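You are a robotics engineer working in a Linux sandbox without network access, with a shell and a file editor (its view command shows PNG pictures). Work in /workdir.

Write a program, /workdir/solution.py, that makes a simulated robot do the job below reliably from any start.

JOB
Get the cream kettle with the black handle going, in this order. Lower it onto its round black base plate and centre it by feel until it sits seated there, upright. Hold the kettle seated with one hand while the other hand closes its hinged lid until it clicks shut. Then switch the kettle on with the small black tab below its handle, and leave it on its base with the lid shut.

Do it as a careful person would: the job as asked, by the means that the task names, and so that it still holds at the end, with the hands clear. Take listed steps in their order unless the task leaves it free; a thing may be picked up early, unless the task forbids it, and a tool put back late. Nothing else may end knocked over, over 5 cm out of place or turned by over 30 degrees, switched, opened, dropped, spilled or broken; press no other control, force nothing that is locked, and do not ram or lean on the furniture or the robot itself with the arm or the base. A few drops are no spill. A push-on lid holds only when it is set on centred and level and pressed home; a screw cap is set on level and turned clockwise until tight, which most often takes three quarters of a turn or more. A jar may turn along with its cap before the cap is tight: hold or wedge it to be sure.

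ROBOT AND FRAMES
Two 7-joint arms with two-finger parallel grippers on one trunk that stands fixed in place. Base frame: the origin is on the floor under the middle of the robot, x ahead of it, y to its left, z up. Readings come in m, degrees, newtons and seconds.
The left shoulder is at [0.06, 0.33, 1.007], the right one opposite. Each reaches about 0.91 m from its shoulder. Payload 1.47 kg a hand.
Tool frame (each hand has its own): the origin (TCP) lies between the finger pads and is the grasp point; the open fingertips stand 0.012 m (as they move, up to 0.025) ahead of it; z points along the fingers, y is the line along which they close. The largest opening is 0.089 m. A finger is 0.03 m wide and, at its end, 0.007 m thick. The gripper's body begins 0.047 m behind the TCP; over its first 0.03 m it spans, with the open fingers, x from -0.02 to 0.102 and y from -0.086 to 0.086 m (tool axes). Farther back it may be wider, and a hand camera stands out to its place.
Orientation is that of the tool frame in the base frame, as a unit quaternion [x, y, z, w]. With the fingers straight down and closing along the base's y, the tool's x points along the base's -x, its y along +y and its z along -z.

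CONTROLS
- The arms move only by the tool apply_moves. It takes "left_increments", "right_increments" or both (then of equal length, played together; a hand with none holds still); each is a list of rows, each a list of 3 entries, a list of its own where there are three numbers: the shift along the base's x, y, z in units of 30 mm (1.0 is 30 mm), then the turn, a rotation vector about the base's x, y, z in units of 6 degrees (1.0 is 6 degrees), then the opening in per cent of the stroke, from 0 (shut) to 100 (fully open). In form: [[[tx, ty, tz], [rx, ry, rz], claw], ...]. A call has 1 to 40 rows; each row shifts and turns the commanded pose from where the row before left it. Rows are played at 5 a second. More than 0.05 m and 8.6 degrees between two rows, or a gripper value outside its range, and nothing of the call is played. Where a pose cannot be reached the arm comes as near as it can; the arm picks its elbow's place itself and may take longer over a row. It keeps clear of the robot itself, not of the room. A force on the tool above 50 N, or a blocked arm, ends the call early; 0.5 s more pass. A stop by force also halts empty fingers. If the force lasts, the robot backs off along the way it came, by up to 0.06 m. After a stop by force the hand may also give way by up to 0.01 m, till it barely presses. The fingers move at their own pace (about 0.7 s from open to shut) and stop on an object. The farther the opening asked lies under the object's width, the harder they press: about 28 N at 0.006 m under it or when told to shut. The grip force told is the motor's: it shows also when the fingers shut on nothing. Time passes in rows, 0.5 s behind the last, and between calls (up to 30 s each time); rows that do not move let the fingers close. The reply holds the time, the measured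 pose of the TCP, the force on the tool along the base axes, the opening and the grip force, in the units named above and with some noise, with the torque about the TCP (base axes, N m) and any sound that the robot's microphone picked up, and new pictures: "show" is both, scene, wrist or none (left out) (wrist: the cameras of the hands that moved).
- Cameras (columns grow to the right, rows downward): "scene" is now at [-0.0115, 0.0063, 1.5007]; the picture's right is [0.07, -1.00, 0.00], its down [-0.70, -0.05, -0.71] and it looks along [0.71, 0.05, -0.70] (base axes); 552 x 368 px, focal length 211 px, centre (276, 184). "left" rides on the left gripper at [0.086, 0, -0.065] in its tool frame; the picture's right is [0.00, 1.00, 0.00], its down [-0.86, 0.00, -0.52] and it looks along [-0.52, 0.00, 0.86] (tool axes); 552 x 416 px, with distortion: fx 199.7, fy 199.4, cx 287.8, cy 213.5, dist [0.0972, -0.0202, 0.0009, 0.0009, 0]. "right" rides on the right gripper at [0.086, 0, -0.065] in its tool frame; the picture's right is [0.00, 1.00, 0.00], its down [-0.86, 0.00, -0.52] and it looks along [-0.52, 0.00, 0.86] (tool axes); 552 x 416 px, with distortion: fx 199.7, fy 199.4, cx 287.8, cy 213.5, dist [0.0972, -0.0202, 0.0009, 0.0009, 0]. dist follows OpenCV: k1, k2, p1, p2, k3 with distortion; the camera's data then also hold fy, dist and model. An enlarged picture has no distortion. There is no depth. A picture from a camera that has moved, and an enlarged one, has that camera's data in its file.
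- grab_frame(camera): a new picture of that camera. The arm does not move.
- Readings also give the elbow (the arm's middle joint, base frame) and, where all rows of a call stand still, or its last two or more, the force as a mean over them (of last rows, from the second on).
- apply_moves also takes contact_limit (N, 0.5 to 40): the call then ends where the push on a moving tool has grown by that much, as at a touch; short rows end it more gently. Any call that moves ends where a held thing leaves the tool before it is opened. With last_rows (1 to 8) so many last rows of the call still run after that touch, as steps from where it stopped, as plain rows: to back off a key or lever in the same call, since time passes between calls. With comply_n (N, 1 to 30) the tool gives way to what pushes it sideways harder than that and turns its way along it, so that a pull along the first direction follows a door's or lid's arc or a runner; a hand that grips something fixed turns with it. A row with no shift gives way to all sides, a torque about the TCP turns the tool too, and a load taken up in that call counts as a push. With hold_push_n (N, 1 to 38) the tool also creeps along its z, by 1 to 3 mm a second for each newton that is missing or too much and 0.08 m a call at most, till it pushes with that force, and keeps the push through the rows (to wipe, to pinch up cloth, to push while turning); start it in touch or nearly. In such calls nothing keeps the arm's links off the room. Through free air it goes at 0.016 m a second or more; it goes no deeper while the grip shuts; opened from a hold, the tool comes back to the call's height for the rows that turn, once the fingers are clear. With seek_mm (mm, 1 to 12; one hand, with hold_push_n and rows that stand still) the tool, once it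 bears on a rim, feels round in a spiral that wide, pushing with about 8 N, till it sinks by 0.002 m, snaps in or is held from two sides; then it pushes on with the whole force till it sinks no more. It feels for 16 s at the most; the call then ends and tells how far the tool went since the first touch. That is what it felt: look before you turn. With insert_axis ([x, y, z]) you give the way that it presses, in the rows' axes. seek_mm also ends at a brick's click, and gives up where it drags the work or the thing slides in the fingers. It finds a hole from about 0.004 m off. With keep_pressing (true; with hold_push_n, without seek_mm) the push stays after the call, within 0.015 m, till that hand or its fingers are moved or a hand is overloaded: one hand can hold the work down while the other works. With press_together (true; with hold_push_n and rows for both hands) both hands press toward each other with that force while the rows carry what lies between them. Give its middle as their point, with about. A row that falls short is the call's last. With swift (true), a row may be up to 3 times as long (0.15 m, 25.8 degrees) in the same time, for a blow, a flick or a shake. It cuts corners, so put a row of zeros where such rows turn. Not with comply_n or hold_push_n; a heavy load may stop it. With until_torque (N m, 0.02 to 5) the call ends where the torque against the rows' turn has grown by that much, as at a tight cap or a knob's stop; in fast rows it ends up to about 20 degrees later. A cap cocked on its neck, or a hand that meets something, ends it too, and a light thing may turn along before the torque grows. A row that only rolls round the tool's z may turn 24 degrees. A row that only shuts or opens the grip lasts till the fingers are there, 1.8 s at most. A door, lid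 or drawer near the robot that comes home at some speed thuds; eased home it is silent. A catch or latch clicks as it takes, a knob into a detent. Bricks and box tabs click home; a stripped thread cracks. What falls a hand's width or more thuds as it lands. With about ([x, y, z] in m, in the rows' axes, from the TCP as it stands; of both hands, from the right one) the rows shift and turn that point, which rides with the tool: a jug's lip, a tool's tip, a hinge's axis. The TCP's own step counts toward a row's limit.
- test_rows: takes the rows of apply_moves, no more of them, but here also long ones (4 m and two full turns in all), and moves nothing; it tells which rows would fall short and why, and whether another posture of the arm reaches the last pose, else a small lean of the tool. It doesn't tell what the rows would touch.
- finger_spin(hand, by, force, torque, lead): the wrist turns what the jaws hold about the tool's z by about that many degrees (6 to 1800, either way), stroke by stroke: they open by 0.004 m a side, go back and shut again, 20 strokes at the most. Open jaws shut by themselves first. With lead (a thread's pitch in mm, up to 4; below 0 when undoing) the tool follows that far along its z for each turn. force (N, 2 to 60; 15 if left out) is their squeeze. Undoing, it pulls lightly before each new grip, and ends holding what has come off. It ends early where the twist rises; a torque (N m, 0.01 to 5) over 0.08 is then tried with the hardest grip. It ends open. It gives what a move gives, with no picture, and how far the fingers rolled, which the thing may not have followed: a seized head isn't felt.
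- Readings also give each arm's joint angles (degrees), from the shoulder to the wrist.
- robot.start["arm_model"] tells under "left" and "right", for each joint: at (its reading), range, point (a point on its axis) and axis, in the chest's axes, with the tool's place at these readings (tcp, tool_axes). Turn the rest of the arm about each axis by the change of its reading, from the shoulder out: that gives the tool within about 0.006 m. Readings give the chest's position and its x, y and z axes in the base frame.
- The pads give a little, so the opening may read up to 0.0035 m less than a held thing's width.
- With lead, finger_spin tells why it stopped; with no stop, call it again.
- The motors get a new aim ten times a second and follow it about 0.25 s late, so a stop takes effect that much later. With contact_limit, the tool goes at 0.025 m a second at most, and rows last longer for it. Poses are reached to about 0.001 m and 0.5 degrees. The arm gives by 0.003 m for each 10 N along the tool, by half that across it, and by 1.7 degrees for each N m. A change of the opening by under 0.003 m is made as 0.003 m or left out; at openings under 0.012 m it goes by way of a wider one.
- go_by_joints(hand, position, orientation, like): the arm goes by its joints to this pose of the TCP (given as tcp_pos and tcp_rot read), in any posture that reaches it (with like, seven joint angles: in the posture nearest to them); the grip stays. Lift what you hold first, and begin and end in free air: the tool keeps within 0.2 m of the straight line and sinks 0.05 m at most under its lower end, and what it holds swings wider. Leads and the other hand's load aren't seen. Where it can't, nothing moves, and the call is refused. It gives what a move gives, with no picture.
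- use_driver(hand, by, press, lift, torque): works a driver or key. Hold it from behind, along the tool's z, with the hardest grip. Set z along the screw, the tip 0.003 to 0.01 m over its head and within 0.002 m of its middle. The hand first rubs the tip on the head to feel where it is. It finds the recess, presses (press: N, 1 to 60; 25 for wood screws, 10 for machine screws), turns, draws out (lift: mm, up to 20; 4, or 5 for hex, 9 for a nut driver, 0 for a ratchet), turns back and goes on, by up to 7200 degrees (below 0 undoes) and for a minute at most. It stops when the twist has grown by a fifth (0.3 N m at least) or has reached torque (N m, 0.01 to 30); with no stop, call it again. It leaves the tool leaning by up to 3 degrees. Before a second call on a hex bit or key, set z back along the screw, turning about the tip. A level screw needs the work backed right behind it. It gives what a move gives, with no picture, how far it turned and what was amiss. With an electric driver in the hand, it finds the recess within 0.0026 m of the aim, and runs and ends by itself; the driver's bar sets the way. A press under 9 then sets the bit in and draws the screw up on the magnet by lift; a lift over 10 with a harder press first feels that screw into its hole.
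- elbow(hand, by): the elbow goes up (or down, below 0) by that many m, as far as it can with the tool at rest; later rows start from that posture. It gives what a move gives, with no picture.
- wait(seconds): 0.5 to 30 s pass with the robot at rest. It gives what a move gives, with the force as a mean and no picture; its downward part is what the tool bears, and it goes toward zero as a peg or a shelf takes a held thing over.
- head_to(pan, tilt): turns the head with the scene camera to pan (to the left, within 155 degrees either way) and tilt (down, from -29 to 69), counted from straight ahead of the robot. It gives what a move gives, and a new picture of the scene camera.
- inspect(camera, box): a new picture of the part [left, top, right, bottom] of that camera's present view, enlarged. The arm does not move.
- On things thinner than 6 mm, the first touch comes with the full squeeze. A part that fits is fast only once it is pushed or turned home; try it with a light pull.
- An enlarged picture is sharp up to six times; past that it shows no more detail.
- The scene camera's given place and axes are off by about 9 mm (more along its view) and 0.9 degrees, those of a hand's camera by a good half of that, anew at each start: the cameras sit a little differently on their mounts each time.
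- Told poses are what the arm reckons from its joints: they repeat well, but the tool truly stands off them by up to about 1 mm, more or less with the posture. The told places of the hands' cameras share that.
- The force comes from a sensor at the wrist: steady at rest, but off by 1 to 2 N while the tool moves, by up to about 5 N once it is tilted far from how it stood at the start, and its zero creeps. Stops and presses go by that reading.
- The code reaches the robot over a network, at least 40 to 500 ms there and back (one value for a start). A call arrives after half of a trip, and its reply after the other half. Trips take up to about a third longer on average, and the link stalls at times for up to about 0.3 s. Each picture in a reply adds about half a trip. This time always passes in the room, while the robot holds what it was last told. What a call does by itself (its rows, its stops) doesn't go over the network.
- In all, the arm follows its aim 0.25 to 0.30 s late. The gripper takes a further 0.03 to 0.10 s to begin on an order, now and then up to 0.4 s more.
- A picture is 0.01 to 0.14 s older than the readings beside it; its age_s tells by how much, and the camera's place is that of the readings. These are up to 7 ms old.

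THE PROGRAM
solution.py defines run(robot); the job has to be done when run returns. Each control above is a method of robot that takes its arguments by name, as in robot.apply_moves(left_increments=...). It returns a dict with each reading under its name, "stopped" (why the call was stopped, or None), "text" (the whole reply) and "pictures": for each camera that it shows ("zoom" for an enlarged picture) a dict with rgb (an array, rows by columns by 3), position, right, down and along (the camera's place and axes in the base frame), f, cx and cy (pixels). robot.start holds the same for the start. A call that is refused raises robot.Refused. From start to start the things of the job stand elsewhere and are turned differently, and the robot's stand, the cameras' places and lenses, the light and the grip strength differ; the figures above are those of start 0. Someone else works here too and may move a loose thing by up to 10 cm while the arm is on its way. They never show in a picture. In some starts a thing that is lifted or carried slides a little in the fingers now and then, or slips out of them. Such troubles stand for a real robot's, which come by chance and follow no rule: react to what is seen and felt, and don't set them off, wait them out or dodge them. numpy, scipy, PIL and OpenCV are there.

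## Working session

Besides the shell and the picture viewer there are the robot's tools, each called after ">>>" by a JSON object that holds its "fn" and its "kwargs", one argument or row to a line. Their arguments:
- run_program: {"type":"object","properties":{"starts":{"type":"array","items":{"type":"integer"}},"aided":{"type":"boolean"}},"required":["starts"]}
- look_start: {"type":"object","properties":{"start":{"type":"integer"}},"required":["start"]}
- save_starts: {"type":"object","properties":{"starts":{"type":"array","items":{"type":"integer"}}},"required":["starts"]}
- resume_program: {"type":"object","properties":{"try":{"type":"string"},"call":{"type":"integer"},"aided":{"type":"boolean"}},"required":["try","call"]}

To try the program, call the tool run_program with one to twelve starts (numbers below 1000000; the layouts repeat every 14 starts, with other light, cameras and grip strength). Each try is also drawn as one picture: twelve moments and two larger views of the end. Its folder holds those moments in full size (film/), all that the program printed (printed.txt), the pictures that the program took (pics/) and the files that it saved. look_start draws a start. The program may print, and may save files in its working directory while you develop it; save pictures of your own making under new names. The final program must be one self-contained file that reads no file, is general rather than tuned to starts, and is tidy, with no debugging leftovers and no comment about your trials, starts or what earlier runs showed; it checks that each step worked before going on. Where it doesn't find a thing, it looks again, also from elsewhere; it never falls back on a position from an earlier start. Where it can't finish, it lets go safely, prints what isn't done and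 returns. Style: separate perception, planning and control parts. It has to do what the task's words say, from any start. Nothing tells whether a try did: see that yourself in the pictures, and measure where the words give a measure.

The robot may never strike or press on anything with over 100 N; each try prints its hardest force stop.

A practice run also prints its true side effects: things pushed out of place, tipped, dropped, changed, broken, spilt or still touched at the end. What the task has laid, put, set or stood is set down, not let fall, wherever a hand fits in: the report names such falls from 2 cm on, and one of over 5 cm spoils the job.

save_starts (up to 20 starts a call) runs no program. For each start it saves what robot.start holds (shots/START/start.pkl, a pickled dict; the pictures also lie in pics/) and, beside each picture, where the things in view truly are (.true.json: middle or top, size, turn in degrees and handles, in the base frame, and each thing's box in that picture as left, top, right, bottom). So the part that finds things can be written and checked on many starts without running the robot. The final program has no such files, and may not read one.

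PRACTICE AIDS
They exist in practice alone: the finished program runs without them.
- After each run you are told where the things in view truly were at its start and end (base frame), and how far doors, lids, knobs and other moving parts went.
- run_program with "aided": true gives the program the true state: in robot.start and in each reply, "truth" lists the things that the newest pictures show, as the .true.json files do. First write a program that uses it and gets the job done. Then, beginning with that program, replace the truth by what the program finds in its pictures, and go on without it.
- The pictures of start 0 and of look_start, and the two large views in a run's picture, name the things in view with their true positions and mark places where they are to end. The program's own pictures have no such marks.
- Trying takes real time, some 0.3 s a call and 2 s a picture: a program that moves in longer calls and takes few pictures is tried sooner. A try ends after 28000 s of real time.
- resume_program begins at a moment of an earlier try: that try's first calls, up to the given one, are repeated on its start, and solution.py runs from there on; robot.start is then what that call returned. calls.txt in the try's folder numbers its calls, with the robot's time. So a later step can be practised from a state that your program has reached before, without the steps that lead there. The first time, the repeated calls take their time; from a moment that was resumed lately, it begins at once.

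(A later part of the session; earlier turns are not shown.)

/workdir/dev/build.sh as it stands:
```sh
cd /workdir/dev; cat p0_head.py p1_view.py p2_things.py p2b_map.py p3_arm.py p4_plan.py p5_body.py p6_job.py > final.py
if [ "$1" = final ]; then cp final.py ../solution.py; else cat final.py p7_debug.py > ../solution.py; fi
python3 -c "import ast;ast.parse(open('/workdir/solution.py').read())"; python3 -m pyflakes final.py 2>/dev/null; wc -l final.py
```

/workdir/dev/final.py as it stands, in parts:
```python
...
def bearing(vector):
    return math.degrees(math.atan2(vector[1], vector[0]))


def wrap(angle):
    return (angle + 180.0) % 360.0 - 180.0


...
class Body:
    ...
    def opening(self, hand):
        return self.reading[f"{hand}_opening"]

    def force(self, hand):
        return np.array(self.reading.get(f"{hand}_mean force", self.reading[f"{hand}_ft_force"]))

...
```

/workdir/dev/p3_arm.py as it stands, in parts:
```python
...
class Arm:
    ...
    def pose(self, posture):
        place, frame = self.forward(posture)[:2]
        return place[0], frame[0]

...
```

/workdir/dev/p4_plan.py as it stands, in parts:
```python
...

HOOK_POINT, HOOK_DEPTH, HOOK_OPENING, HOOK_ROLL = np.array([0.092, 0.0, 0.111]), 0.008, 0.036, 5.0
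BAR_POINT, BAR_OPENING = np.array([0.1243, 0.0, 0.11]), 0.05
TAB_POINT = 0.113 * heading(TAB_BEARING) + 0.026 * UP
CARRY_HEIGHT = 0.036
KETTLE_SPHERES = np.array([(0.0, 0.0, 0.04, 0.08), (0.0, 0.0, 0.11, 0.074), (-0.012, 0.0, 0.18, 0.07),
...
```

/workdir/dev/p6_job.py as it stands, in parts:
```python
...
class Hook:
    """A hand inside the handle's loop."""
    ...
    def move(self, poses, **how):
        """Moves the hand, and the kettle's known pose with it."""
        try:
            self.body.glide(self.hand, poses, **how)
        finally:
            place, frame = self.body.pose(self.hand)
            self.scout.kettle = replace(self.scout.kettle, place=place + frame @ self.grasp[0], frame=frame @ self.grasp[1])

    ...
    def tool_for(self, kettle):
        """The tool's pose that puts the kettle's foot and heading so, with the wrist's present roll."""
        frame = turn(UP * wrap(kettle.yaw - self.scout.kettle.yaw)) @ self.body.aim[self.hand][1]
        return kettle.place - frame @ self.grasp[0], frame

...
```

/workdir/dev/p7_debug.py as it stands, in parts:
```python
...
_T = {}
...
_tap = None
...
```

View /workdir/pics/z.png

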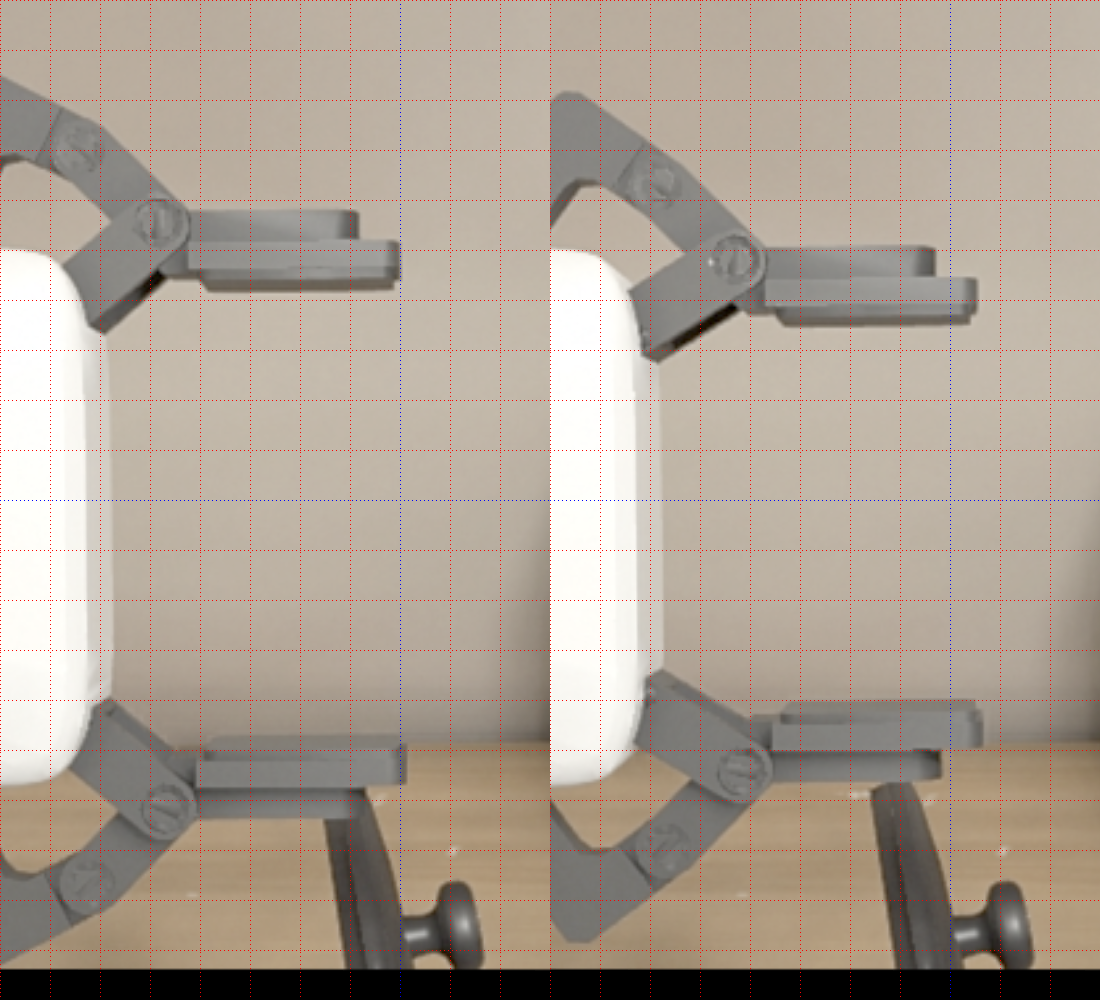

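```bash
cd /workdir/dev; sed -i 's/np.array(\[0.092, 0.0, 0.111\]), 0.008, 0.036, 5.0/np.array([0.092, 0.0, 0.111]), 0.016, 0.036, 5.0/; s/^CARRY_HEIGHT = 0.036/CARRY_HEIGHT = 0.042/' p4_plan.py
cat >> p7_debug.py <<'E'
_TRACE = True
def _inhand(h):
    _tap.grab_frame(camera='scene'); p, F = h.body.pose(h.hand); k = _T['kettle']
    sgn = np.sign(F[2, 1]); G = F * [1, sgn, 1]
    loc = lambda c: (1000 * (np.array(c) - p) @ G).round()
    print('      inhand(u,up,tip) centre', loc(k['centre']), 'lid', loc(_T['kettle lid']['centre']), 'sw', loc(_T['kettle switch']['centre']), 'dyaw', round(wrap(k['yaw'] - bearing(F[:, 0]))), 'tilt', k['tilt'], 'foot', k['foot_top_z'][0], 'F', h.body.force(h.hand) - h.empty, 'T', (100 * np.array(h.body.reading[h.hand + '_wrist_torque']) @ G).round(), 'op', h.body.opening(h.hand))
_carry = Hook.carry
def _c(self, poses):
    _inhand(self)
    for i in range(0, len(poses), 3):
        self.move([self.tool_for(p) for p in poses[i:i+3]], pace=0.012); _inhand(self)
    _carry(self, poses[-1:])
if _TRACE: Hook.carry = _c
E
bash build.sh
```

```text
1556 final.py
```

>>> {"fn": "run_program", "kwargs": {
  "starts": [4,12,7,8],
  "aided": true
}}

```text
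start 4: the program ran to its end; ended at 255 s after 160 calls; force stops 0; side effects: none; picture: runs/016_start4/film.png
truly, at the start (base frame, m): kettle middle [0.492, 0.017, 0.958], turned -84.0 degrees; kettle base top [0.586, 0.257, 0.877], turned 96.0 degrees; kettle lid middle [0.494, -0.005, 1.116], turned to 82.0 degrees (shut 0.0, open 82.0); kettle switch middle [0.398, -0.018, 0.882], turned to 0.0 degrees (shut 0.0, open 14.0); microwave power dial middle [0.51, 0.427, 1.054], turned to 180.0 degrees (shut 0.0, open 180.0); microwave timer dial middle [0.51, 0.427, 0.957], turned to 0.0 degrees (shut 0.0, open 300.0)
truly, at the end (base frame, m): kettle middle [0.59, 0.227, 0.974], turned -83.0 degrees; kettle lid middle [0.587, 0.255, 1.075], turned to -0.0 degrees (shut 0.0, open 82.0); kettle switch middle [0.498, 0.192, 0.889], turned to 14.0 degrees (shut 0.0, open 14.0); microwave power dial middle [0.51, 0.427, 1.054], turned to 180.0 degrees (shut 0.0, open 180.0)
truly, parts that move: kettle lid turns from 0 (shut) to 82 (open) degrees: 82 at the start, -0 to 82 on the way, -0 at the end; kettle switch turns from 0 (shut) to 14 (open) degrees: 0 at the start, 0 to 14 on the way, 14 at the end; microwave power dial turns from 0 (shut) to 180 (open) degrees: 180 at the start, 180 to 180 on the way, 180 at the end; microwave timer dial turns from 0 (shut) to 300 (open) degrees: 0 at the start, 0 to 0 on the way, 0 at the end; coffee machine lid turns from 0 (shut) to 100 (open) degrees: -0 at the start, -0 to -0 on the way, -0 at the end; coffee machine switch turns from -7 (shut) to 7 (open) degrees: -7 at the start, -7 to -7 on the way, -7 at the end; microwave door turns from 0 (shut) to 100 (open) degrees: 0 at the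 start, 0 to 0 on the way, 0 at the end
1.2  1.3 16. ] lid 82.0 sw 0.0 sup K197/0.80 B52/0.80 
[101 t161] go right [   0.  -35.    0.   75.    0.  110. -135.] off 1 
[106 t170] go left [ 48.  28.   5.  99. -74.  95. 130.] off 0 
[109 t171] see_kettle K [585.7 260.6 875.2] yaw -82.3 tilt 0.3 B [584.8 258.2 857. ] | errK [-1.5  2.3 -0.8] 0.7 tilt 0 errB [-1.2  1.2 -3. ] true off [ 1.2  1.3 16. ] lid 82.0 sw 0.0 sup K53/0.62 
[115 t184] go right [  0.  27.  48.  64.  12.  57. -43.] off 1 
         r [ 583.9  259.3 1142.4] aim 1142.9 F [ 0.5 -0.8  0.2]
         r [ 583.7  259.5 1140.4] aim 1140.9 F [ 0.5 -0.3 -0.1]
         r [ 583.7  259.7 1138.7] aim 1138.9 F [ 0.3 -0.8  0.4]
         r [ 584.3  259.5 1136.7] aim 1136.9 F [ 0.4 -0.6  0.1]
         r [ 584.2  259.6 1134.5] aim 1134.9 F [ 0.4 -0.4  0.3]
         r [ 584.2  259.8 1132.6] aim 1132.9 F [ 0.6 -0.5  0.3]
         r [ 583.9  259.7 1131.9] aim 1130.9 F [ 0.8 -0.   2.4]
         r [ 583.9  259.7 1131.7] aim 1128.9 F [0.8 0.1 4.2]
         r [ 583.8  259.9 1131.5] aim 1126.9 F [1.1 0.4 5.9]
         r [ 583.8  260.  1131.1] aim 1124.9 F [0.8 0.4 7.7]
         r [ 583.7  260.  1131. ] aim 1122.9 F [0.7 0.6 8.4]
         r [ 583.7  260.  1130.7] aim 1120.9 F [ 0.7  0.7 10. ]
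         r [ 583.7  259.9 1130.6] aim 1118.9 F [ 0.8  1.  11.5]
   [132] heard click
         r [ 583.5  260.7 1128.3] aim 1116.9 F [ 1.7  2.3 11. ]
[132 t210] press True right [ 583.5  260.7 1128.3] F [ 1.7  2.3 11. ] 
[135 t216] go right [   0.  -35.    0.   75.    0.  110. -135.] off 1 
[140 t228] go left [   0.  -35.    0.   75.    0.  110. -135.] off 1 
True
[143 t234] go left [   0.  -36.    9.  162.   96.   33. -112.] off 1 
[146 t235] see_kettle K [585.8 258.3 873.5] yaw -82.6 tilt 0.2 B [584.8 258.2 857. ] | errK [-0.4  0.  -2.5] 0.4 tilt 0 errB [-1.2  1.2 -3. ] true off [ 0.2  1.3 16. ] lid -0.0 sw 0.0 sup K122/0.81 
         l [485.6 199.2 935.1] aim 935.6 F [-0.9  0.9  0.3]
         l [485.3 199.2 933.3] aim 933.6 F [-1.   0.8  0.2]
         l [485.3 199.1 931.3] aim 931.6 F [-1.   0.9  0.5]
         l [485.5 199.  929.3] aim 929.6 F [-1.   0.6  0.3]
         l [485.4 199.1 927.1] aim 927.6 F [-1.   0.6  0.2]
         l [485.5 198.9 925.9] aim 925.6 F [-1.2  0.8  1.8]
         l [485.5 198.9 925.5] aim 923.6 F [-2.3  1.   4.7]
   [157] heard click
         l [485.3 199.  920.5] aim 921.6 F [-1.   0.7  2.5]
[157 t249] press True left [485.3 199.  920.5] F [-1.   0.7  2.5] 
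[160 t255] go left [   0.  -35.    0.   75.    0.  110. -135.] off 2 
True
[160 t255] end

start 12: the program ran to its end; ended at 279 s after 192 calls; force stops 0; side effects: none; picture: runs/016_start12/film.png
truly, at the start (base frame, m): kettle middle [0.437, 0.159, 0.958], turned -79.0 degrees; kettle base top [0.748, 0.076, 0.877], turned 156.0 degrees; kettle lid middle [0.441, 0.138, 1.116], turned to 82.0 degrees (shut 0.0, open 82.0); kettle switch middle [0.346, 0.118, 0.882], turned to 0.0 degrees (shut 0.0, open 14.0); tea towel middle [0.428, -0.271, 0.863], its own corners [[0.352, -0.381, 0.861], [0.359, -0.382, 0.863], [0.358, -0.374, 0.864], [0.355, -0.372, 0.866]], 27% lying open; mug middle [0.43, -0.52, 0.907], turned -10.0 degrees; coffee machine lid middle [0.708, -0.219, 1.166], turned to -0.0 degrees (shut 0.0, open 100.0); microwave power dial middle [0.46, 0.427, 1.054], turned to 180.0 degrees (shut 0.0, open 180.0); coffee jug middle [0.641, -0.22, 0.966], turned 180.0 degrees; coffee machine switch middle [0.585, -0.278, 0.878], turned to -7.0 degrees (shut -7.0, open 7.0)
truly, at the end (base frame, m): kettle middle [0.732, 0.052, 0.974], turned -124.0 degrees; kettle lid middle [0.748, 0.075, 1.075], turned to -0.0 degrees (shut 0.0, open 82.0); kettle switch middle [0.64, 0.085, 0.889], turned to 14.0 degrees (shut 0.0, open 14.0); microwave power dial middle [0.46, 0.427, 1.054], turned to 180.0 degrees (shut 0.0, open 180.0)
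truly, parts that move: kettle lid turns from 0 (shut) to 82 (open) degrees: 82 at the start, -0 to 82 on the way, -0 at the end; kettle switch turns from 0 (shut) to 14 (open) degrees: 0 at the start, 0 to 14 on the way, 14 at the end; coffee machine lid turns from 0 (shut) to 100 (open) degrees: -0 at the start, -0 to -0 on the way, -0 at the end; microwave power dial turns from 0 (shut) to 180 (open) degrees: 180 at the start, 180 to 180 on the way, 180 at the end; coffee machine switch turns from -7 (shut) to 7 (open) degrees: -7 at the start, -7 to -7 on the way, -7 at the end; microwave timer dial turns from 0 (shut) to 300 (open) degrees: 0 at the start, 0 to 0 on the way, 0 at the end
 [ 1.6  1.1 16. ] lid 82.0 sw 0.0 sup K179/0.76 B57/0.80 
[133 t184] go right [   0.  -35.    0.   75.    0.  110. -135.] off 1 
[137 t191] go left [ 34.  27.   8. 125.  28. -54. -16.] off 0 
[140 t192] see_kettle K [751.2  77.7 872.8] yaw -123.5 tilt 0.3 B [750.   75.3 856.8] | errK [ 1.6  0.6 -3.2] 0.5 tilt 0 errB [ 2.  -0.7 -3.2] true off [ 1.6  1.1 16. ] lid 82.0 sw 0.0 sup K129/0.78 
[146 t207] go right [ 39.   6.  -1.  94. -71.  42.  83.] off 10 
         r [ 738.7   85.5 1135.5] aim 1135.8 F [-0.2 -0.8 -0.3]
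         r [ 738.9   85.4 1133.4] aim 1133.8 F [-0.2 -0.9 -0.2]
         r [ 738.8   85.2 1131.4] aim 1131.8 F [-0.1 -0.9 -0.2]
         r [ 738.7   85.5 1129.3] aim 1129.8 F [-0.1 -0.8 -0.1]
         r [ 738.6   84.7 1128.2] aim 1127.8 F [-0.4 -0.1  1.1]
         r [ 738.6   85.  1127.8] aim 1125.8 F [0.2 0.1 2.9]
         r [ 738.7   85.3 1127.5] aim 1123.8 F [0.4 0.2 4.5]
         r [ 738.6   85.4 1127.2] aim 1121.8 F [0.5 0.1 6.2]
         r [ 738.5   85.2 1127.1] aim 1119.8 F [1.  1.  7.3]
         r [ 738.4   85.2 1126.7] aim 1117.8 F [1.1 1.  8.7]
         r [ 738.3   85.3 1126.4] aim 1115.8 F [ 1.1  1.1 10.3]
         r [ 738.2   85.3 1126.2] aim 1113.8 F [ 1.6  1.8 11.7]
   [162] heard click
         r [ 738.6   85.7 1123.9] aim 1111.8 F [ 2.5  2.7 11.6]
[162 t231] press True right [ 738.6   85.7 1123.9] F [ 2.5  2.7 11.6] 
[166 t240] go right [   0.  -35.    0.   75.    0.  110. -135.] off 1 
[171 t250] go left [   0.  -35.    0.   75.    0.  110. -135.] off 1 
True
[174 t256] go left [  14.   -1.    6.  130.  110.   21. -123.] off 1 
[177 t257] see_kettle K [751.   77.7 872.2] yaw -123.4 tilt 0.2 B [750.   75.3 856.8] | errK [ 1.3 -0.4 -3.8] 0.6 tilt 0 errB [ 2.  -0.7 -3.2] true off [ 1.6  2.1 16. ] lid -0.0 sw 0.0 sup K128/0.71 
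         l [628.1  93.9 933.7] aim 934.3 F [-0.6 -0.8 -0.1]
         l [628.4  93.8 931.9] aim 932.3 F [-0.4 -0.8 -0.1]
         l [628.2  93.9 929.6] aim 930.3 F [-0.4 -0.6 -0.2]
         l [628.4  93.8 928.7] aim 928.3 F [-0.3 -0.5 -0.3]
         l [628.3  93.5 926.8] aim 926.3 F [-0.5 -0.6 -0.1]
         l [628.3  93.4 925.9] aim 924.3 F [-1.5  0.1  2.6]
         l [628.3  93.4 925.6] aim 922.3 F [-2.7  0.6  5.2]
         l [628.4  93.4 925.4] aim 920.3 F [-3.4  1.   6.9]
   [189] heard click
         l [628.4  93.5 918.4] aim 918.3 F [-0.2 -0.5  0. ]
[189 t273] press True left [628.4  93.5 918.4] F [-0.2 -0.5  0. ] 
[192 t279] go left [   0.  -35.    0.   75.    0.  110. -135.] off 1 
True
[192 t279] end

start 7: the program ran to its end; ended at 278 s after 157 calls; force stops 0; side effects: none; picture: runs/016_start7/film.png
truly, at the start (base frame, m): kettle middle [0.455, 0.215, 0.958], turned 176.0 degrees; kettle base top [0.689, 0.194, 0.877], turned -167.0 degrees; kettle lid middle [0.433, 0.216, 1.116], turned to 82.0 degrees (shut 0.0, open 82.0); kettle switch middle [0.437, 0.313, 0.882], turned to 0.0 degrees (shut 0.0, open 14.0); microwave power dial middle [0.511, 0.476, 1.054], turned to 180.0 degrees (shut 0.0, open 180.0); microwave timer dial middle [0.511, 0.476, 0.957], turned to 0.0 degrees (shut 0.0, open 300.0)
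truly, at the end (base frame, m): kettle middle [0.67, 0.175, 0.974], turned -136.0 degrees; kettle lid middle [0.691, 0.194, 1.075], turned to -0.0 degrees (shut 0.0, open 82.0); kettle switch middle [0.587, 0.226, 0.889], turned to 14.0 degrees (shut 0.0, open 14.0); microwave power dial middle [0.511, 0.476, 1.054], turned to 180.0 degrees (shut 0.0, open 180.0)
truly, parts that move: kettle lid turns from 0 (shut) to 82 (open) degrees: 82 at the start, -0 to 82 on the way, -0 at the end; kettle switch turns from 0 (shut) to 14 (open) degrees: 0 at the start, 0 to 14 on the way, 14 at the end; microwave power dial turns from 0 (shut) to 180 (open) degrees: 180 at the start, 180 to 180 on the way, 180 at the end; microwave timer dial turns from 0 (shut) to 300 (open) degrees: 0 at the start, 0 to 0 on the way, 0 at the end; coffee machine lid turns from 0 (shut) to 100 (open) degrees: -0 at the start, -0 to -0 on the way, -0 at the end; microwave door turns from 0 (shut) to 100 (open) degrees: 0 at the start, 0 to 0 on the way, 0 at the end; coffee machine switch turns from -7 (shut) to 7 (open) degrees: -7 at the start, -7 to -7 on the way, -7 at the end; lunch box lid turns from 0 (shut) to 105 (open) degrees: -0 at the start, -0 to -0 on the way, -0 at the end
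 off 1 
[101 t182] go left [ -47.  -28.   64.  149.  152.   45. -136.] off 1 
[104 t183] see_kettle K [693.4 196.8 875.3] yaw -135.6 tilt 0.3 B [690.6 194.2 858. ] | errK [ 0.1 -0.5 -0.7] -0.6 tilt 0 errB [ 1.6  0.2 -2. ] true off [ 4.3  3.3 16. ] lid 82.0 sw 0.0 sup K103/0.87 
[110 t199] go right [ 33.   9.   5.  83.   7.  38. -10.] off 1 
         r [ 694.8  196.9 1142.8] aim 1143.1 F [1.2 2.4 1.1]
         r [ 695.1  197.  1141.4] aim 1141.1 F [1.1 2.4 1.1]
         r [ 695.1  197.2 1139.2] aim 1139.1 F [1.3 2.4 1.2]
         r [ 695.   197.  1137.6] aim 1137.1 F [1.3 2.3 1.1]
         r [ 695.   197.1 1135.3] aim 1135.1 F [1.2 2.4 1.2]
         r [ 694.9  197.1 1133.2] aim 1133.1 F [1.3 2.4 1.3]
         r [ 695.   197.2 1132.8] aim 1131.1 F [1.9 3.  3.3]
         r [ 695.2  197.3 1132.3] aim 1129.1 F [2.2 3.3 5.3]
         r [ 694.8  197.  1132.1] aim 1127.1 F [3.1 4.  7.2]
         r [ 694.9  197.1 1132. ] aim 1125.1 F [2.9 4.  8.2]
         r [ 694.7  197.3 1131.8] aim 1123.1 F [2.4 3.7 9.3]
         r [ 694.6  197.4 1131.6] aim 1121.1 F [ 2.4  3.6 10.7]
         r [ 694.6  197.1 1131.5] aim 1119.1 F [ 3.5  5.3 12.4]
         r [ 694.5  197.3 1131.3] aim 1117.1 F [ 3.2  4.3 13.7]
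         r [ 694.6  197.  1131.3] aim 1115.1 F [ 3.7  5.5 14.2]
   [129] heard click
         r [ 695.   197.3 1129.1] aim 1113.1 F [ 4.7  5.7 13.9]
[129 t229] press True right [ 695.   197.3 1129.1] F [ 4.7  5.7 13.9] 
[132 t237] go right [   0.  -35.    0.   75.    0.  110. -135.] off 1 
[137 t248] go left [   0.  -35.    0.   75.    0.  110. -135.] off 1 
True
[140 t254] go left [   0.  -19.    2.  149.  100.   30. -119.] off 1 
[143 t255] see_kettle K [693.  196.5 873.8] yaw -135.2 tilt 0.3 B [690.6 194.2 858. ] | errK [ 0.3 -0.3 -2.2] 0.8 tilt 0 errB [ 1.6  0.2 -2. ] true off [ 3.7  2.9 16. ] lid -0.0 sw 0.0 sup K132/0.78 
         l [572.4 233.5 935.6] aim 935.9 F [-0.5  0.1  0.3]
         l [572.5 233.5 933.5] aim 933.9 F [-0.5  0.1  0.3]
         l [572.4 233.7 931.3] aim 931.9 F [-0.4  0.1  0.2]
         l [572.5 233.7 929.6] aim 929.9 F [-0.5  0.1  0.3]
         l [572.5 233.6 927.4] aim 927.9 F [-0.4  0.1  0.2]
         l [572.5 233.2 925.8] aim 925.9 F [-0.5 -0.1  1.3]
         l [572.5 233.4 925.4] aim 923.9 F [-1.4 -0.   3.7]
   [154] heard click
         l [572.3 233.6 921.2] aim 921.9 F [-0.4 -0.   0.7]
[154 t271] press True left [572.3 233.6 921.2] F [-0.4 -0.   0.7] 
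[157 t278] go left [   0.  -35.    0.   75.    0.  110. -135.] off 1 
True
[157 t278] end

start 8: the program ran to its end; ended at 259 s after 156 calls; force stops 0; side effects: none; picture: runs/016_start8/film.png
truly, at the start (base frame, m): kettle middle [0.464, 0.151, 0.958], turned 108.0 degrees; kettle base top [0.691, -0.001, 0.877], turned -99.0 degrees; kettle lid middle [0.457, 0.171, 1.116], turned to 82.0 degrees (shut 0.0, open 82.0); kettle switch middle [0.549, 0.203, 0.882], turned to 0.0 degrees (shut 0.0, open 14.0); coffee machine lid middle [0.758, -0.27, 1.166], turned to -0.0 degrees (shut 0.0, open 100.0); microwave power dial middle [0.511, 0.376, 1.054], turned to 180.0 degrees (shut 0.0, open 180.0); coffee jug middle [0.691, -0.27, 0.966], turned 180.0 degrees; coffee machine middle [0.752, -0.27, 1.007], turned -90.0 degrees; kettle base middle [0.691, -0.001, 0.871], turned -99.0 degrees
truly, at the end (base frame, m): kettle middle [0.662, 0.013, 0.974], turned 153.0 degrees; kettle lid middle [0.686, 0.0, 1.075], turned to -0.0 degrees (shut 0.0, open 82.0); kettle switch middle [0.684, 0.109, 0.889], turned to 14.0 degrees (shut 0.0, open 14.0); microwave power dial middle [0.511, 0.376, 1.054], turned to 180.0 degrees (shut 0.0, open 180.0)
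truly, parts that move: kettle lid turns from 0 (shut) to 82 (open) degrees: 82 at the start, -0 to 82 on the way, -0 at the end; kettle switch turns from 0 (shut) to 14 (open) degrees: 0 at the start, 0 to 14 on the way, 14 at the end; coffee machine lid turns from 0 (shut) to 100 (open) degrees: -0 at the start, -0 to -0 on the way, -0 at the end; microwave power dial turns from 0 (shut) to 180 (open) degrees: 180 at the start, 180 to 180 on the way, 180 at the end; microwave timer dial turns from 0 (shut) to 300 (open) degrees: 0 at the start, 0 to 0 on the way, 0 at the end; microwave door turns from 0 (shut) to 100 (open) degrees: 0 at the start, 0 to 0 on the way, 0 at the end; coffee machine switch turns from -7 (shut) to 7 (open) degrees: -7 at the start, -7 to -7 on the way, -7 at the end
.2] -0.1 tilt 0 errB [-0.2  0.8 -2.9] true off [-1.9 -0.3 16. ] lid 81.9 sw 0.0 sup K230/0.84 B57/0.76 
[99 t165] go right [   0.  -35.    0.   75.    0.  110. -135.] off 1 
[104 t175] go left [   7.  -12.   19.  137.  115.   18. -120.] off 0 
[107 t176] see_kettle K [689.3   0.8 875.1] yaw 153.3 tilt 0.4 B [690.8  -0.2 857.1] | errK [ 0.3  2.1 -0.9] 0.3 tilt 0 errB [-0.2  0.8 -2.9] true off [-1.9 -0.3 16. ] lid 81.9 sw 0.0 sup K146/0.76 
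[113 t189] go right [  29.   23.   19.   49.  -23.   83. -150.] off 2 
         r [ 696.8   -4.9 1144.3] aim 1144.5 F [ 0.6 -0.5  0.1]
         r [ 696.6   -4.9 1142.5] aim 1142.5 F [ 0.7 -0.7  0.1]
         r [ 696.8   -4.9 1140.6] aim 1140.5 F [ 0.7 -0.4  0.4]
         r [ 696.9   -4.9 1138.1] aim 1138.5 F [ 0.8 -0.6  0.3]
         r [ 696.8   -4.8 1136.2] aim 1136.5 F [ 0.7 -0.5  0.2]
         r [ 696.8   -4.8 1134.2] aim 1134.5 F [ 0.7 -0.5  0.3]
         r [ 696.8   -4.8 1133.7] aim 1132.5 F [ 1.4 -0.3  2.5]
         r [ 696.7   -4.9 1133.5] aim 1130.5 F [ 1.7 -0.3  4.7]
         r [ 696.7   -4.9 1133.4] aim 1128.5 F [ 2.1 -0.1  5.9]
         r [ 696.7   -5.  1133.1] aim 1126.5 F [ 2.4 -0.2  7.6]
         r [ 696.7   -5.1 1132.7] aim 1124.5 F [ 2.1 -0.6  9. ]
   [128] heard click
         r [ 697.2   -5.4 1131. ] aim 1122.5 F [ 3.1 -0.7  9.5]
[128 t214] press True right [ 697.2   -5.4 1131. ] F [ 3.1 -0.7  9.5] 
[131 t220] go right [   0.  -35.    0.   75.    0.  110. -135.] off 1 
[135 t228] go left [   0.  -35.    0.   75.    0.  110. -135.] off 1 
True
[138 t235] go left [ 18.   7.  -0. 120.  24.  15. -31.] off 1 
[141 t236] see_kettle K [689.6   0.9 874.2] yaw 153.3 tilt 0.4 B [690.8  -0.2 857.1] | errK [-0.4  2.2 -1.8] 0.3 tilt 0 errB [-0.2  0.8 -2.9] true off [-0.9 -0.3 16. ] lid -0.0 sw 0.0 sup K112/0.78 
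         l [678.4 116.  940. ] aim 939.6 F [ 0.1 -1.8 -0.1]
         l [678.7 116.  937.9] aim 937.6 F [ 0.  -1.7 -0. ]
         l [678.7 116.  935.8] aim 935.6 F [ 0.2 -1.7 -0. ]
         l [678.8 115.7 933.7] aim 933.6 F [ 0.  -1.7 -0.2]
         l [678.8 115.9 931.5] aim 931.6 F [ 0.  -1.8 -0.1]
         l [678.8 116.1 929.6] aim 929.6 F [ 0.2 -1.7  0. ]
         l [679.  115.6 928.7] aim 927.6 F [ 0.1 -1.9  2. ]
         l [679.  115.6 928.4] aim 925.6 F [-0.9 -1.7  4.5]
   [153] heard click
         l [678.7 115.8 923.2] aim 923.6 F [ 0.2 -2.1  0.3]
[153 t252] press True left [678.7 115.8 923.2] F [ 0.2 -2.1  0.3] 
[156 t259] go left [   0.  -35.    0.   75.    0.  110. -135.] off 1 
True
[156 t259] end
```

```bash
cd /workdir; for s in 4 12 7 8; do echo "== $s"; grep -v "^         [lr] " runs/016_start$s/printed.txt | sed -n '3,/leave/p' | cut -c1-230; done
```

```text
== 4
[34 t52] survey K [487.5  47.5 856.2] yaw -84.0 tilt 0.0 B [588.2 258.4 856.5] | errK [-1.2 -0.8 -3.8] -0.0 tilt 0 errB [ 2.2  1.4 -3.5] true off [ -97.3 -208.7    0. ] lid 82.0 sw 0.0 sup B272/0.67 B189/0.42 B116/0.25 B94/0.28 (1
[34 t52] next_carry left m 23 -> [588.2 258.4 873.5] -80 (9s)
[34 t52] go right [   0.  -35.    0.   75.    0.  110. -135.] off 1 
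   [37] REFUSED go_by_joints it found no way there; nothing moved
   [39] REFUSED go_by_joints it found no way there; nothing moved
[43 t90] go left [   1.   55.   79.  134. -134.  125.   39.] off 1 
[46 t91] see_kettle K [487.   47.6 858.5] yaw -83.1 tilt 0.1 B [588.2 258.4 856.5] | errK [-1.7 -0.7 -1.5] 0.9 tilt 0 errB [ 2.2  1.4 -3.5] true off [ -97.3 -208.7    0. ] lid 82.0 sw 0.0 sup K156/0.83 
[48 t97] enter F [0. 0. 0.] T [-0.01, -0.06, -0.1] q [  -6.   55.   76.  128. -142.  115.   34.] gap 0.5 
[51 t108] lift F [ -0.1   0.  -14. ] T [-0.97, -0.41, -0.11] q [  -9.   51.   81.  128. -139.  113.   28.] gap 3.3 
[54 t109] see_kettle K [487.8  46.9 903.3] yaw -82.8 tilt 1.5 B [588.2 258.4 856.5] | errK [-4.   1.5  1.3] 3.2 tilt 1 errB [ 2.2  1.4 -3.5] true off [ -94.2 -211.6   42. ] lid 81.8 sw -0.0 sup K80/0.70 
[55 t110] level F [  0.3  -0.4 -13.6] T [-0.97, -0.35, -0.03] q [  -9.   52.   81.  128. -139.  113.   30.] gap 3.5 
      inhand(u,up,tip) centre [-58. -15. -13.] lid [-42. 144. -15.] sw [ -35.  -90. -110.] dyaw -3 tilt 0 foot 0.9 F [  0.3  -0.4 -13.6] T [  23.   -2. -101.] op 0.0865
      inhand(u,up,tip) centre [-58. -15. -13.] lid [-43. 144. -13.] sw [ -36.  -91. -110.] dyaw -3 tilt 0 foot 0.893 F [  0.1  -0.4 -14. ] T [  28.   -1. -100.] op 0.0865
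      inhand(u,up,tip) centre [-57. -15. -13.] lid [-41. 145. -15.] sw [ -34.  -90. -111.] dyaw -2 tilt 1 foot 0.893 F [ -0.1   0.  -13.6] T [  22.   -8. -102.] op 0.0865
      inhand(u,up,tip) centre [-57. -14. -13.] lid [-42. 145. -15.] sw [ -36.  -89. -111.] dyaw -3 tilt 1 foot 0.893 F [ -0.1   0.1 -13.9] T [  27.   -9. -101.] op 0.0865
      inhand(u,up,tip) centre [-57. -15. -13.] lid [-43. 144. -15.] sw [ -36.  -91. -110.] dyaw -2 tilt 1 foot 0.893 F [ -0.2  -0.2 -13.6] T [  25.   -7. -101.] op 0.0865
      inhand(u,up,tip) centre [-58. -14. -13.] lid [-42. 144. -14.] sw [ -35.  -90. -110.] dyaw -3 tilt 1 foot 0.892 F [ -0.2   0.1 -13.7] T [  24.  -11. -101.] op 0.0865
      inhand(u,up,tip) centre [-57. -14. -13.] lid [-41. 144. -15.] sw [ -35.  -90. -111.] dyaw -3 tilt 0 foot 0.893 F [ -0.1   0.5 -13.9] T [  25.  -13. -100.] op 0.0865
[69 t123] carry F [ -0.2   0.2 -13.6] T [-0.97, -0.39, -0.11] q [ -54.   48.   87.  141. -153.   88.   31.] gap 3.2 
[72 t130] go right [  9.  -3.   7. 118.  69.  57.  78.] off 6 
[77 t132] see_both K [591.6 258.1 892.6] yaw -82.6 tilt 0.8 B [585.6 258.7 856.6] | errK [-1.5  0.8 -1.4] 0.4 tilt 0 errB [-0.4  1.7 -3.4] true off [ 7.2  0.3 34. ] lid 81.8 sw 0.0 sup K107/0.74 B26/0.67 
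[85 t142] lower F [0.2 0.4 1.2] T [-0.74, -0.18, -0.13] q [ -52.   47.   84.  142. -154.   90.   33.] gap 2.4 
[87 t147] release F [ 0.2  0.1 -0.1] T [0.0, -0.1, -0.1] q [ -54.   48.   85.  143. -157.   87.   35.] gap 1.2 
[92 t148] see_both K [585.8 258.6 875.1] yaw -82.8 tilt 0.8 B [585.6 258.4 856.6] | errK [-1.4  0.4 -0.9] 0.2 tilt 0 errB [-0.4  1.4 -3.4] true off [ 1.2  1.3 16. ] lid 82.0 sw 0.0 sup K126/0.68 B29/0.72 
[93 t152] leave F [ 0.1 -0.1 -0.1] T [0.0, -0.1, -0.07] q [ -59.   48.   95.  156. -151.   96.   36.] gap 1.4 
== 12
[36 t55] survey K [431.3 190.9 856.8] yaw -79.6 tilt 0.0 B [751.1  76.5 855.9] | errK [ 0.3  0.9 -3.2] -0.6 tilt 0 errB [ 3.1  0.5 -4.1] true off [-317.   113.9    0. ] lid 82.0 sw 0.0 sup B427/0.87 B199/0.41 B122/0.24 B101/0.20 (
[36 t55] next_carry right m 23 -> [751.1  76.5 872.9] -120 
[36 t55] go left [   0.  -35.    0.   75.    0.  110. -135.] off 1 
[41 t83] go right [  49.   11.   27.  139. -114.   82. -121.] off 1 
[44 t85] see_kettle K [431.2 189.4 858.3] yaw -79.6 tilt 0.1 B [751.1  76.5 855.9] | errK [ 0.2 -0.5 -1.7] -0.6 tilt 0 errB [ 3.1  0.5 -4.1] true off [-317.   113.9    0. ] lid 82.0 sw 0.0 sup K156/0.86 
[46 t90] enter F [0. 0. 0.] T [0.0, 0.05, 0.19] q [  44.   17.   21.  130. -124.   75. -121.] gap 0.3 
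[49 t101] lift F [  0.   0. -14.] T [-0.93, -0.3, 0.2] q [  43.   11.   22.  130. -121.   71. -122.] gap 5.2 
[52 t102] see_kettle K [436.2 192.1 899. ] yaw -82.0 tilt 2.8 B [751.1  76.5 855.9] | errK [-0.   3.8  0. ] 1.0 tilt 1 errB [ 3.1  0.5 -4.1] true off [-311.8  112.3   39. ] lid 81.8 sw 0.0 sup K100/0.74 
[53 t104] level F [ -0.1  -0.1 -13.9] T [-0.93, -0.28, 0.18] q [  43.   11.   22.  130. -121.   70. -125.] gap 4.4 
      inhand(u,up,tip) centre [-58. -15. -11.] lid [-42. 144. -13.] sw [ -39.  -90. -109.] dyaw -4 tilt 1 foot 0.895 F [ -0.1  -0.1 -13.9] T [ 10.  18. -97.] op 0.0868
      inhand(u,up,tip) centre [-59. -14. -11.] lid [-42. 145. -13.] sw [ -39.  -91. -109.] dyaw -4 tilt 1 foot 0.89 F [  0.    0.1 -13.9] T [ 13.  17. -97.] op 0.0868
      inhand(u,up,tip) centre [-58. -15. -12.] lid [-42. 144. -14.] sw [ -39.  -91. -110.] dyaw -4 tilt 1 foot 0.89 F [ -0.2   0.  -14. ] T [ 10.  21. -96.] op 0.0868
      inhand(u,up,tip) centre [-58. -15. -12.] lid [-42. 144. -13.] sw [ -38.  -90. -110.] dyaw -4 tilt 2 foot 0.889 F [ -0.4   0.7 -13.9] T [  9.  13. -96.] op 0.0868
      inhand(u,up,tip) centre [-59. -15. -12.] lid [-43. 145. -14.] sw [ -39.  -90. -111.] dyaw -4 tilt 2 foot 0.888 F [ -0.3   0.9 -14.4] T [ 12.   7. -99.] op 0.0868
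      inhand(u,up,tip) centre [-59. -15. -12.] lid [-42. 144. -14.] sw [ -38.  -91. -110.] dyaw -4 tilt 2 foot 0.887 F [ -0.2   0.3 -13.5] T [  6.  14. -96.] op 0.0868
      inhand(u,up,tip) centre [-58. -14. -12.] lid [-42. 145. -14.] sw [ -39.  -90. -110.] dyaw -3 tilt 1 foot 0.888 F [ -0.3   0.3 -13.9] T [ 11.  11. -97.] op 0.0868
[67 t116] carry F [ -0.2   0.4 -13.9] T [-0.92, 0.35, 0.07] q [  36.   43.   11.   84. -107.   79. -143.] gap 6.4 
[71 t125] go left [ 20. -12. -12. 121.  35.  36. 125.] off 1 
[76 t126] see_both K [748.7  70.6 888.5] yaw -121.6 tilt 1.2 B [750.6  74.6 856. ] | errK [ 0.4 -3.4 -2.5] -0.6 tilt 1 errB [ 2.6 -1.4 -4. ] true off [ 0.2 -2.  31. ] lid 81.8 sw 0.0 sup K111/0.74 B32/0.70 
[88 t141] lower F [-0.8 -0.3  0.3] T [-0.28, 0.19, 0.08] q [  36.   45.   10.   82. -107.   79. -141.] gap 1.1 
[90 t145] release F [-0.1  0.3 -0.1] T [0.02, 0.03, 0.07] q [  37.   48.   10.   78. -104.   82. -144.] gap 0.9 
[95 t146] see_both K [752.1  77.6 873.8] yaw -121.6 tilt 0.3 B [749.1  74.5 856.1] | errK [ 0.9 -1.4 -2.2] -0.6 tilt 0 errB [ 1.1 -1.5 -3.9] true off [ 3.2  3.  16. ] lid 81.8 sw 0.0 sup K121/0.69 B35/0.69 
[98 t152] lift F [ -0.1   0.5 -14. ] T [-0.92, 0.38, 0.06] q [  36.   47.   12.   79. -106.   83. -142.] gap 6.1 
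[101 t153] see_kettle K [753.4  75.4 886. ] yaw -124.2 tilt 1.5 B [749.1  74.5 856.1] | errK [0.8 0.3 1. ] -0.2 tilt 1 errB [ 1.1 -1.5 -3.9] true off [ 4.6 -0.9 25. ] lid 81.9 sw 0.0 sup K81/0.71 
[102 t155] level F [ -0.2   0.4 -13.9] T [-0.92, 0.38, 0.07] q [  36.   47.   12.   78. -105.   84. -144.] gap 6.7 
[107 t156] see_both K [754.   72.1 880.9] yaw -125.0 tilt 0.3 B [749.8  74.4 856.2] | errK [-0.  -1.7 -2.1] -0.0 tilt 1 errB [ 1.8 -1.6 -3.8] true off [ 6.1 -2.2 23. ] lid 81.9 sw 0.0 sup K120/0.74 B34/0.71 
[118 t169] lower F [-1.  -0.3  2.1] T [-0.6, 0.56, 0.12] q [  36.   48.   12.   79. -105.   84. -142.] gap 2.9 
[120 t172] release F [-0.1  0.6 -0.2] T [0.03, 0.02, 0.04] q [  38.   50.   12.   75. -103.   87. -146.] gap 0.9 
[125 t173] see_both K [750.6  76.7 873.7] yaw -124.1 tilt 0.3 B [749.3  75.1 856.4] | errK [ 1.  -0.4 -2.3] -0.1 tilt 0 errB [ 1.3 -0.9 -3.6] true off [ 1.6  1.1 16. ] lid 82.0 sw 0.0 sup K133/0.74 B41/0.80 
[126 t177] leave F [ 0.1  0.1 -0.1] T [0.03, 0.03, 0.08] q [  44.   47.   14.   80. -100.   94. -144.] gap 1.3 
== 7
[36 t63] survey K [484.9 213.5 858.2] yaw 176.2 tilt 0.0 B [692.4 196.4 856.8] | errK [-1.5  0.7 -1.8] 0.2 tilt 0 errB [ 3.4  2.4 -3.2] true off [-202.6   18.8    0. ] lid 82.0 sw 0.0 sup B351/0.84 B223/0.45 B120/0.24 B102/0.20 (1
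[36 t63] next_carry left m 23 -> [692.4 196.4 873.8] -136 (5s)
[36 t63] go right [   0.  -35.    0.   75.    0.  110. -135.] off 1 
[40 t96] go left [  8.  19. -42. 131.  63. 119. 113.] off 2 
[43 t98] see_kettle K [484.1 212.3 859.8] yaw 176.0 tilt 0.2 B [692.4 196.4 856.8] | errK [-2.4 -0.5 -0.2] 0.0 tilt 0 errB [ 3.4  2.4 -3.2] true off [-202.6   18.8    0. ] lid 82.0 sw 0.0 sup K149/0.90 
[45 t104] enter F [0. 0. 0.] T [0.02, 0.01, 0.08] q [ 14.   9. -36. 141.  70. 107. 117.] gap 0.7 
[48 t116] lift F [  0.   -0.  -13.6] T [-0.13, 1.02, 0.11] q [ 14.   2. -36. 141.  70. 106. 121.] gap 3.4 
[51 t117] see_kettle K [480.7 210.6 903.9] yaw 174.0 tilt 1.0 B [692.4 196.4 856.8] | errK [-1.6 -1.1  1.9] -0.0 tilt 1 errB [ 3.4  2.4 -3.2] true off [-206.7   17.7   42. ] lid 81.8 sw 0.0 sup K96/0.77 
[52 t118] level F [ -0.3  -0.1 -13.6] T [-0.11, 1.01, 0.12] q [ 14.   2. -36. 141.  70. 106. 122.] gap 3.3 
      inhand(u,up,tip) centre [-57. -15. -16.] lid [-43. 145. -17.] sw [ -35.  -91. -112.] dyaw -2 tilt 0 foot 0.902 F [ -0.3  -0.1 -13.6] T [  17.   13. -100.] op 0.0853
      inhand(u,up,tip) centre [-58. -15. -16.] lid [-43. 144. -17.] sw [ -21.  -82. -121.] dyaw -1 tilt 1 foot 0.894 F [  0.   -0.2 -13.6] T [  17.   10. -100.] op 0.0853
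      inhand(u,up,tip) centre [-58. -15. -16.] lid [-43. 145. -17.] sw [  -1.  -81. -142.] dyaw -2 tilt 1 foot 0.894 F [ -0.2   0.  -13.7] T [  17.   12. -100.] op 0.0853
      inhand(u,up,tip) centre [-58. -15. -17.] lid [-43. 144. -17.] sw [  11.  -80. -171.] dyaw -2 tilt 1 foot 0.892 F [ -0.2  -0.2 -12.9] T [ 13.   8. -96.] op 0.0853
      inhand(u,up,tip) centre [-58. -15. -16.] lid [-43. 145. -17.] sw [  19.  -79. -207.] dyaw -2 tilt 0 foot 0.892 F [ -0.3  -0.1 -13.6] T [  17.   12. -102.] op 0.0853
      inhand(u,up,tip) centre [-58. -15. -16.] lid [-43. 145. -17.] sw [  13.  -79. -249.] dyaw -2 tilt 1 foot 0.891 F [ -0.2  -0.4 -13.8] T [  18.   10. -103.] op 0.0853
      inhand(u,up,tip) centre [-58. -14. -16.] lid [-43. 145. -17.] sw [   6.  -79. -278.] dyaw -2 tilt 0 foot 0.891 F [ -0.3  -0.1 -14.4] T [ 22.  12. -97.] op 0.0853
[66 t134] carry F [ -0.2  -0.1 -13.7] T [-0.86, 0.56, 0.07] q [ 27.  11. -19. 130. 139.  61. 115.] gap 5.4 
[68 t139] go right [  57.  -19.  -27.  139.  -75.   -3. -117.] off 1 
[73 t140] see_both K [689.9 194.8 891. ] yaw -135.9 tilt 0.3 B [691.4 194.9 857.2] | errK [-1.7 -2.1 -1. ] 0.1 tilt 0 errB [ 2.4  0.9 -2.8] true off [ 2.7  2.9 32. ] lid 81.9 sw 0.0 sup K120/0.73 B58/0.89 
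[82 t153] lower F [-1.2 -0.4 -3. ] T [-0.59, 0.67, 0.12] q [ 30.  14. -22. 130. 140.  63. 115.] gap 3.0 
[84 t157] release F [-0.2 -0.1  0.1] T [0.03, 0.03, 0.09] q [ 29.  14. -22. 130. 137.  65. 118.] gap 0.5 
[89 t158] see_both K [691.8 196.3 875.4] yaw -135.5 tilt 0.5 B [690.8 194.5 857.5] | errK [-1.5 -0.9 -0.6] -0.5 tilt 0 errB [ 1.8  0.5 -2.5] true off [ 4.3  3.3 16. ] lid 82.0 sw 0.0 sup K134/0.72 B50/0.89 
[90 t163] leave F [-0.2  0.   0.3] T [0.05, 0.05, 0.09] q [ 25.   4. -26. 143. 130.  68. 116.] gap 0.6 
== 8
[34 t56] survey K [473.6 122.1 856.9] yaw 107.6 tilt 0.0 B [693.7   0.6 856.9] | errK [-0.1  1.  -3.1] -0.4 tilt 0 errB [ 2.7  1.6 -3.1] true off [-217.3  122.     0. ] lid 82.0 sw 0.0 sup B389/0.85 B213/0.44 B131/0.27 B120/0.24 (
[34 t56] next_carry left m 19 -> [693.7   0.6 873.9] 152 (6s)
[34 t56] go right [   0.  -35.    0.   75.    0.  110. -135.] off 1 
[38 t87] go left [  18.  -24.   49.  168.  -89.   71. -117.] off 1 
[41 t88] see_kettle K [474.2 121.8 857.9] yaw 107.8 tilt 0.2 B [693.7   0.6 856.9] | errK [ 0.5  0.7 -2.1] -0.2 tilt 0 errB [ 2.7  1.6 -3.1] true off [-217.3  122.     0. ] lid 82.0 sw 0.0 sup K153/0.85 
[43 t94] enter F [0. 0. 0.] T [0.06, -0.29, 0.25] q [   4.  -14.   41.  163. -112.   70. -112.] gap 0.6 
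[46 t105] lift F [ -0.1  -0.1 -13.8] T [1.08, -0.16, 0.27] q [   6.  -25.   37.  162. -109.   61. -116.] gap 3.7 
[49 t106] see_kettle K [476.6 126.3 901.3] yaw 109.2 tilt 2.2 B [693.7   0.6 856.9] | errK [ 0.8 -0.1  1.3] -0.8 tilt 1 errB [ 2.7  1.6 -3.1] true off [-215.2  127.4   40. ] lid 81.8 sw 0.0 sup K99/0.79 
[50 t108] level F [ -0.1   0.2 -13.7] T [1.07, -0.17, 0.23] q [   6.  -25.   37.  162. -109.   61. -116.] gap 3.9 
      inhand(u,up,tip) centre [-57. -14. -15.] lid [-42. 144. -17.] sw [-27. -89.  81.] dyaw 2 tilt 1 foot 0.898 F [ -0.1   0.2 -13.7] T [-50.  20.  97.] op 0.0849
      inhand(u,up,tip) centre [-58. -15. -15.] lid [-41. 144. -17.] sw [-26. -89.  81.] dyaw 2 tilt 1 foot 0.892 F [  0.1  -0.2 -13.6] T [-48.  24.  92.] op 0.0851
      inhand(u,up,tip) centre [-58. -14. -15.] lid [-42. 145. -17.] sw [-26. -89.  81.] dyaw 3 tilt 1 foot 0.893 F [ -0.4   0.3 -14.1] T [-53.  15.  98.] op 0.0851
      inhand(u,up,tip) centre [-58. -14. -15.] lid [-41. 145. -17.] sw [-27. -88.  81.] dyaw 3 tilt 1 foot 0.892 F [  0.3   0.5 -14.4] T [-57.  17.  97.] op 0.0851
      inhand(u,up,tip) centre [-58. -14. -14.] lid [-42. 145. -17.] sw [-27. -88.  82.] dyaw 3 tilt 1 foot 0.893 F [ -0.4   1.  -14.3] T [-56.   6. 101.] op 0.0851
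      inhand(u,up,tip) centre [-58. -15. -15.] lid [-41. 145. -17.] sw [-27. -89.  81.] dyaw 3 tilt 1 foot 0.892 F [ -0.2   1.4 -14.3] T [-56.   4. 100.] op 0.0851
      inhand(u,up,tip) centre [-57. -15. -14.] lid [-41. 144. -17.] sw [-27. -89.  81.] dyaw 2 tilt 1 foot 0.892 F [  0.2   1.7 -14.5] T [-63.   5.  99.] op 0.0851
[64 t121] carry F [ -0.    1.6 -14.7] T [1.01, 0.6, 0.05] q [  32.   55.   32.   69. -101.  122. -146.] gap 4.4 
[68 t131] go right [-23.  17.  44.  54.   7.  92. 139.] off 4 
[73 t132] see_both K [693.2   4.2 892.5] yaw 153.8 tilt 0.9 B [689.4   0.8 856.8] | errK [ 1.1  2.5 -0.5] 0.8 tilt 1 errB [-1.6  1.8 -3.2] true off [ 1.1  2.7 33. ] lid 81.8 sw 0.0 sup K114/0.76 B25/0.78 
[82 t144] lower F [-1.1  2.9  1.7] T [0.73, 0.58, -0.01] q [  33.   57.   32.   68. -100.  122. -144.] gap 2.5 
[84 t148] release F [-0.2  1.3 -1. ] T [0.42, -0.17, 0.06] q [  34.   59.   30.   64. -100.  124. -148.] gap 0.6 
[89 t149] see_both K [690.1   0.8 874.4] yaw 153.5 tilt 0.6 B [689.1   1.5 856.9] | errK [ 1.   2.1 -1.6] 0.5 tilt 0 errB [-1.9  2.5 -3.1] true off [-1.9 -0.3 16. ] lid 81.9 sw 0.0 sup K143/0.78 B28/0.90 
[90 t153] leave F [ 0.3  2.  -0.5] T [0.36, -0.14, 0.09] q [  47.   70.   29.   44. -103.  129. -156.] gap 0.5 
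```

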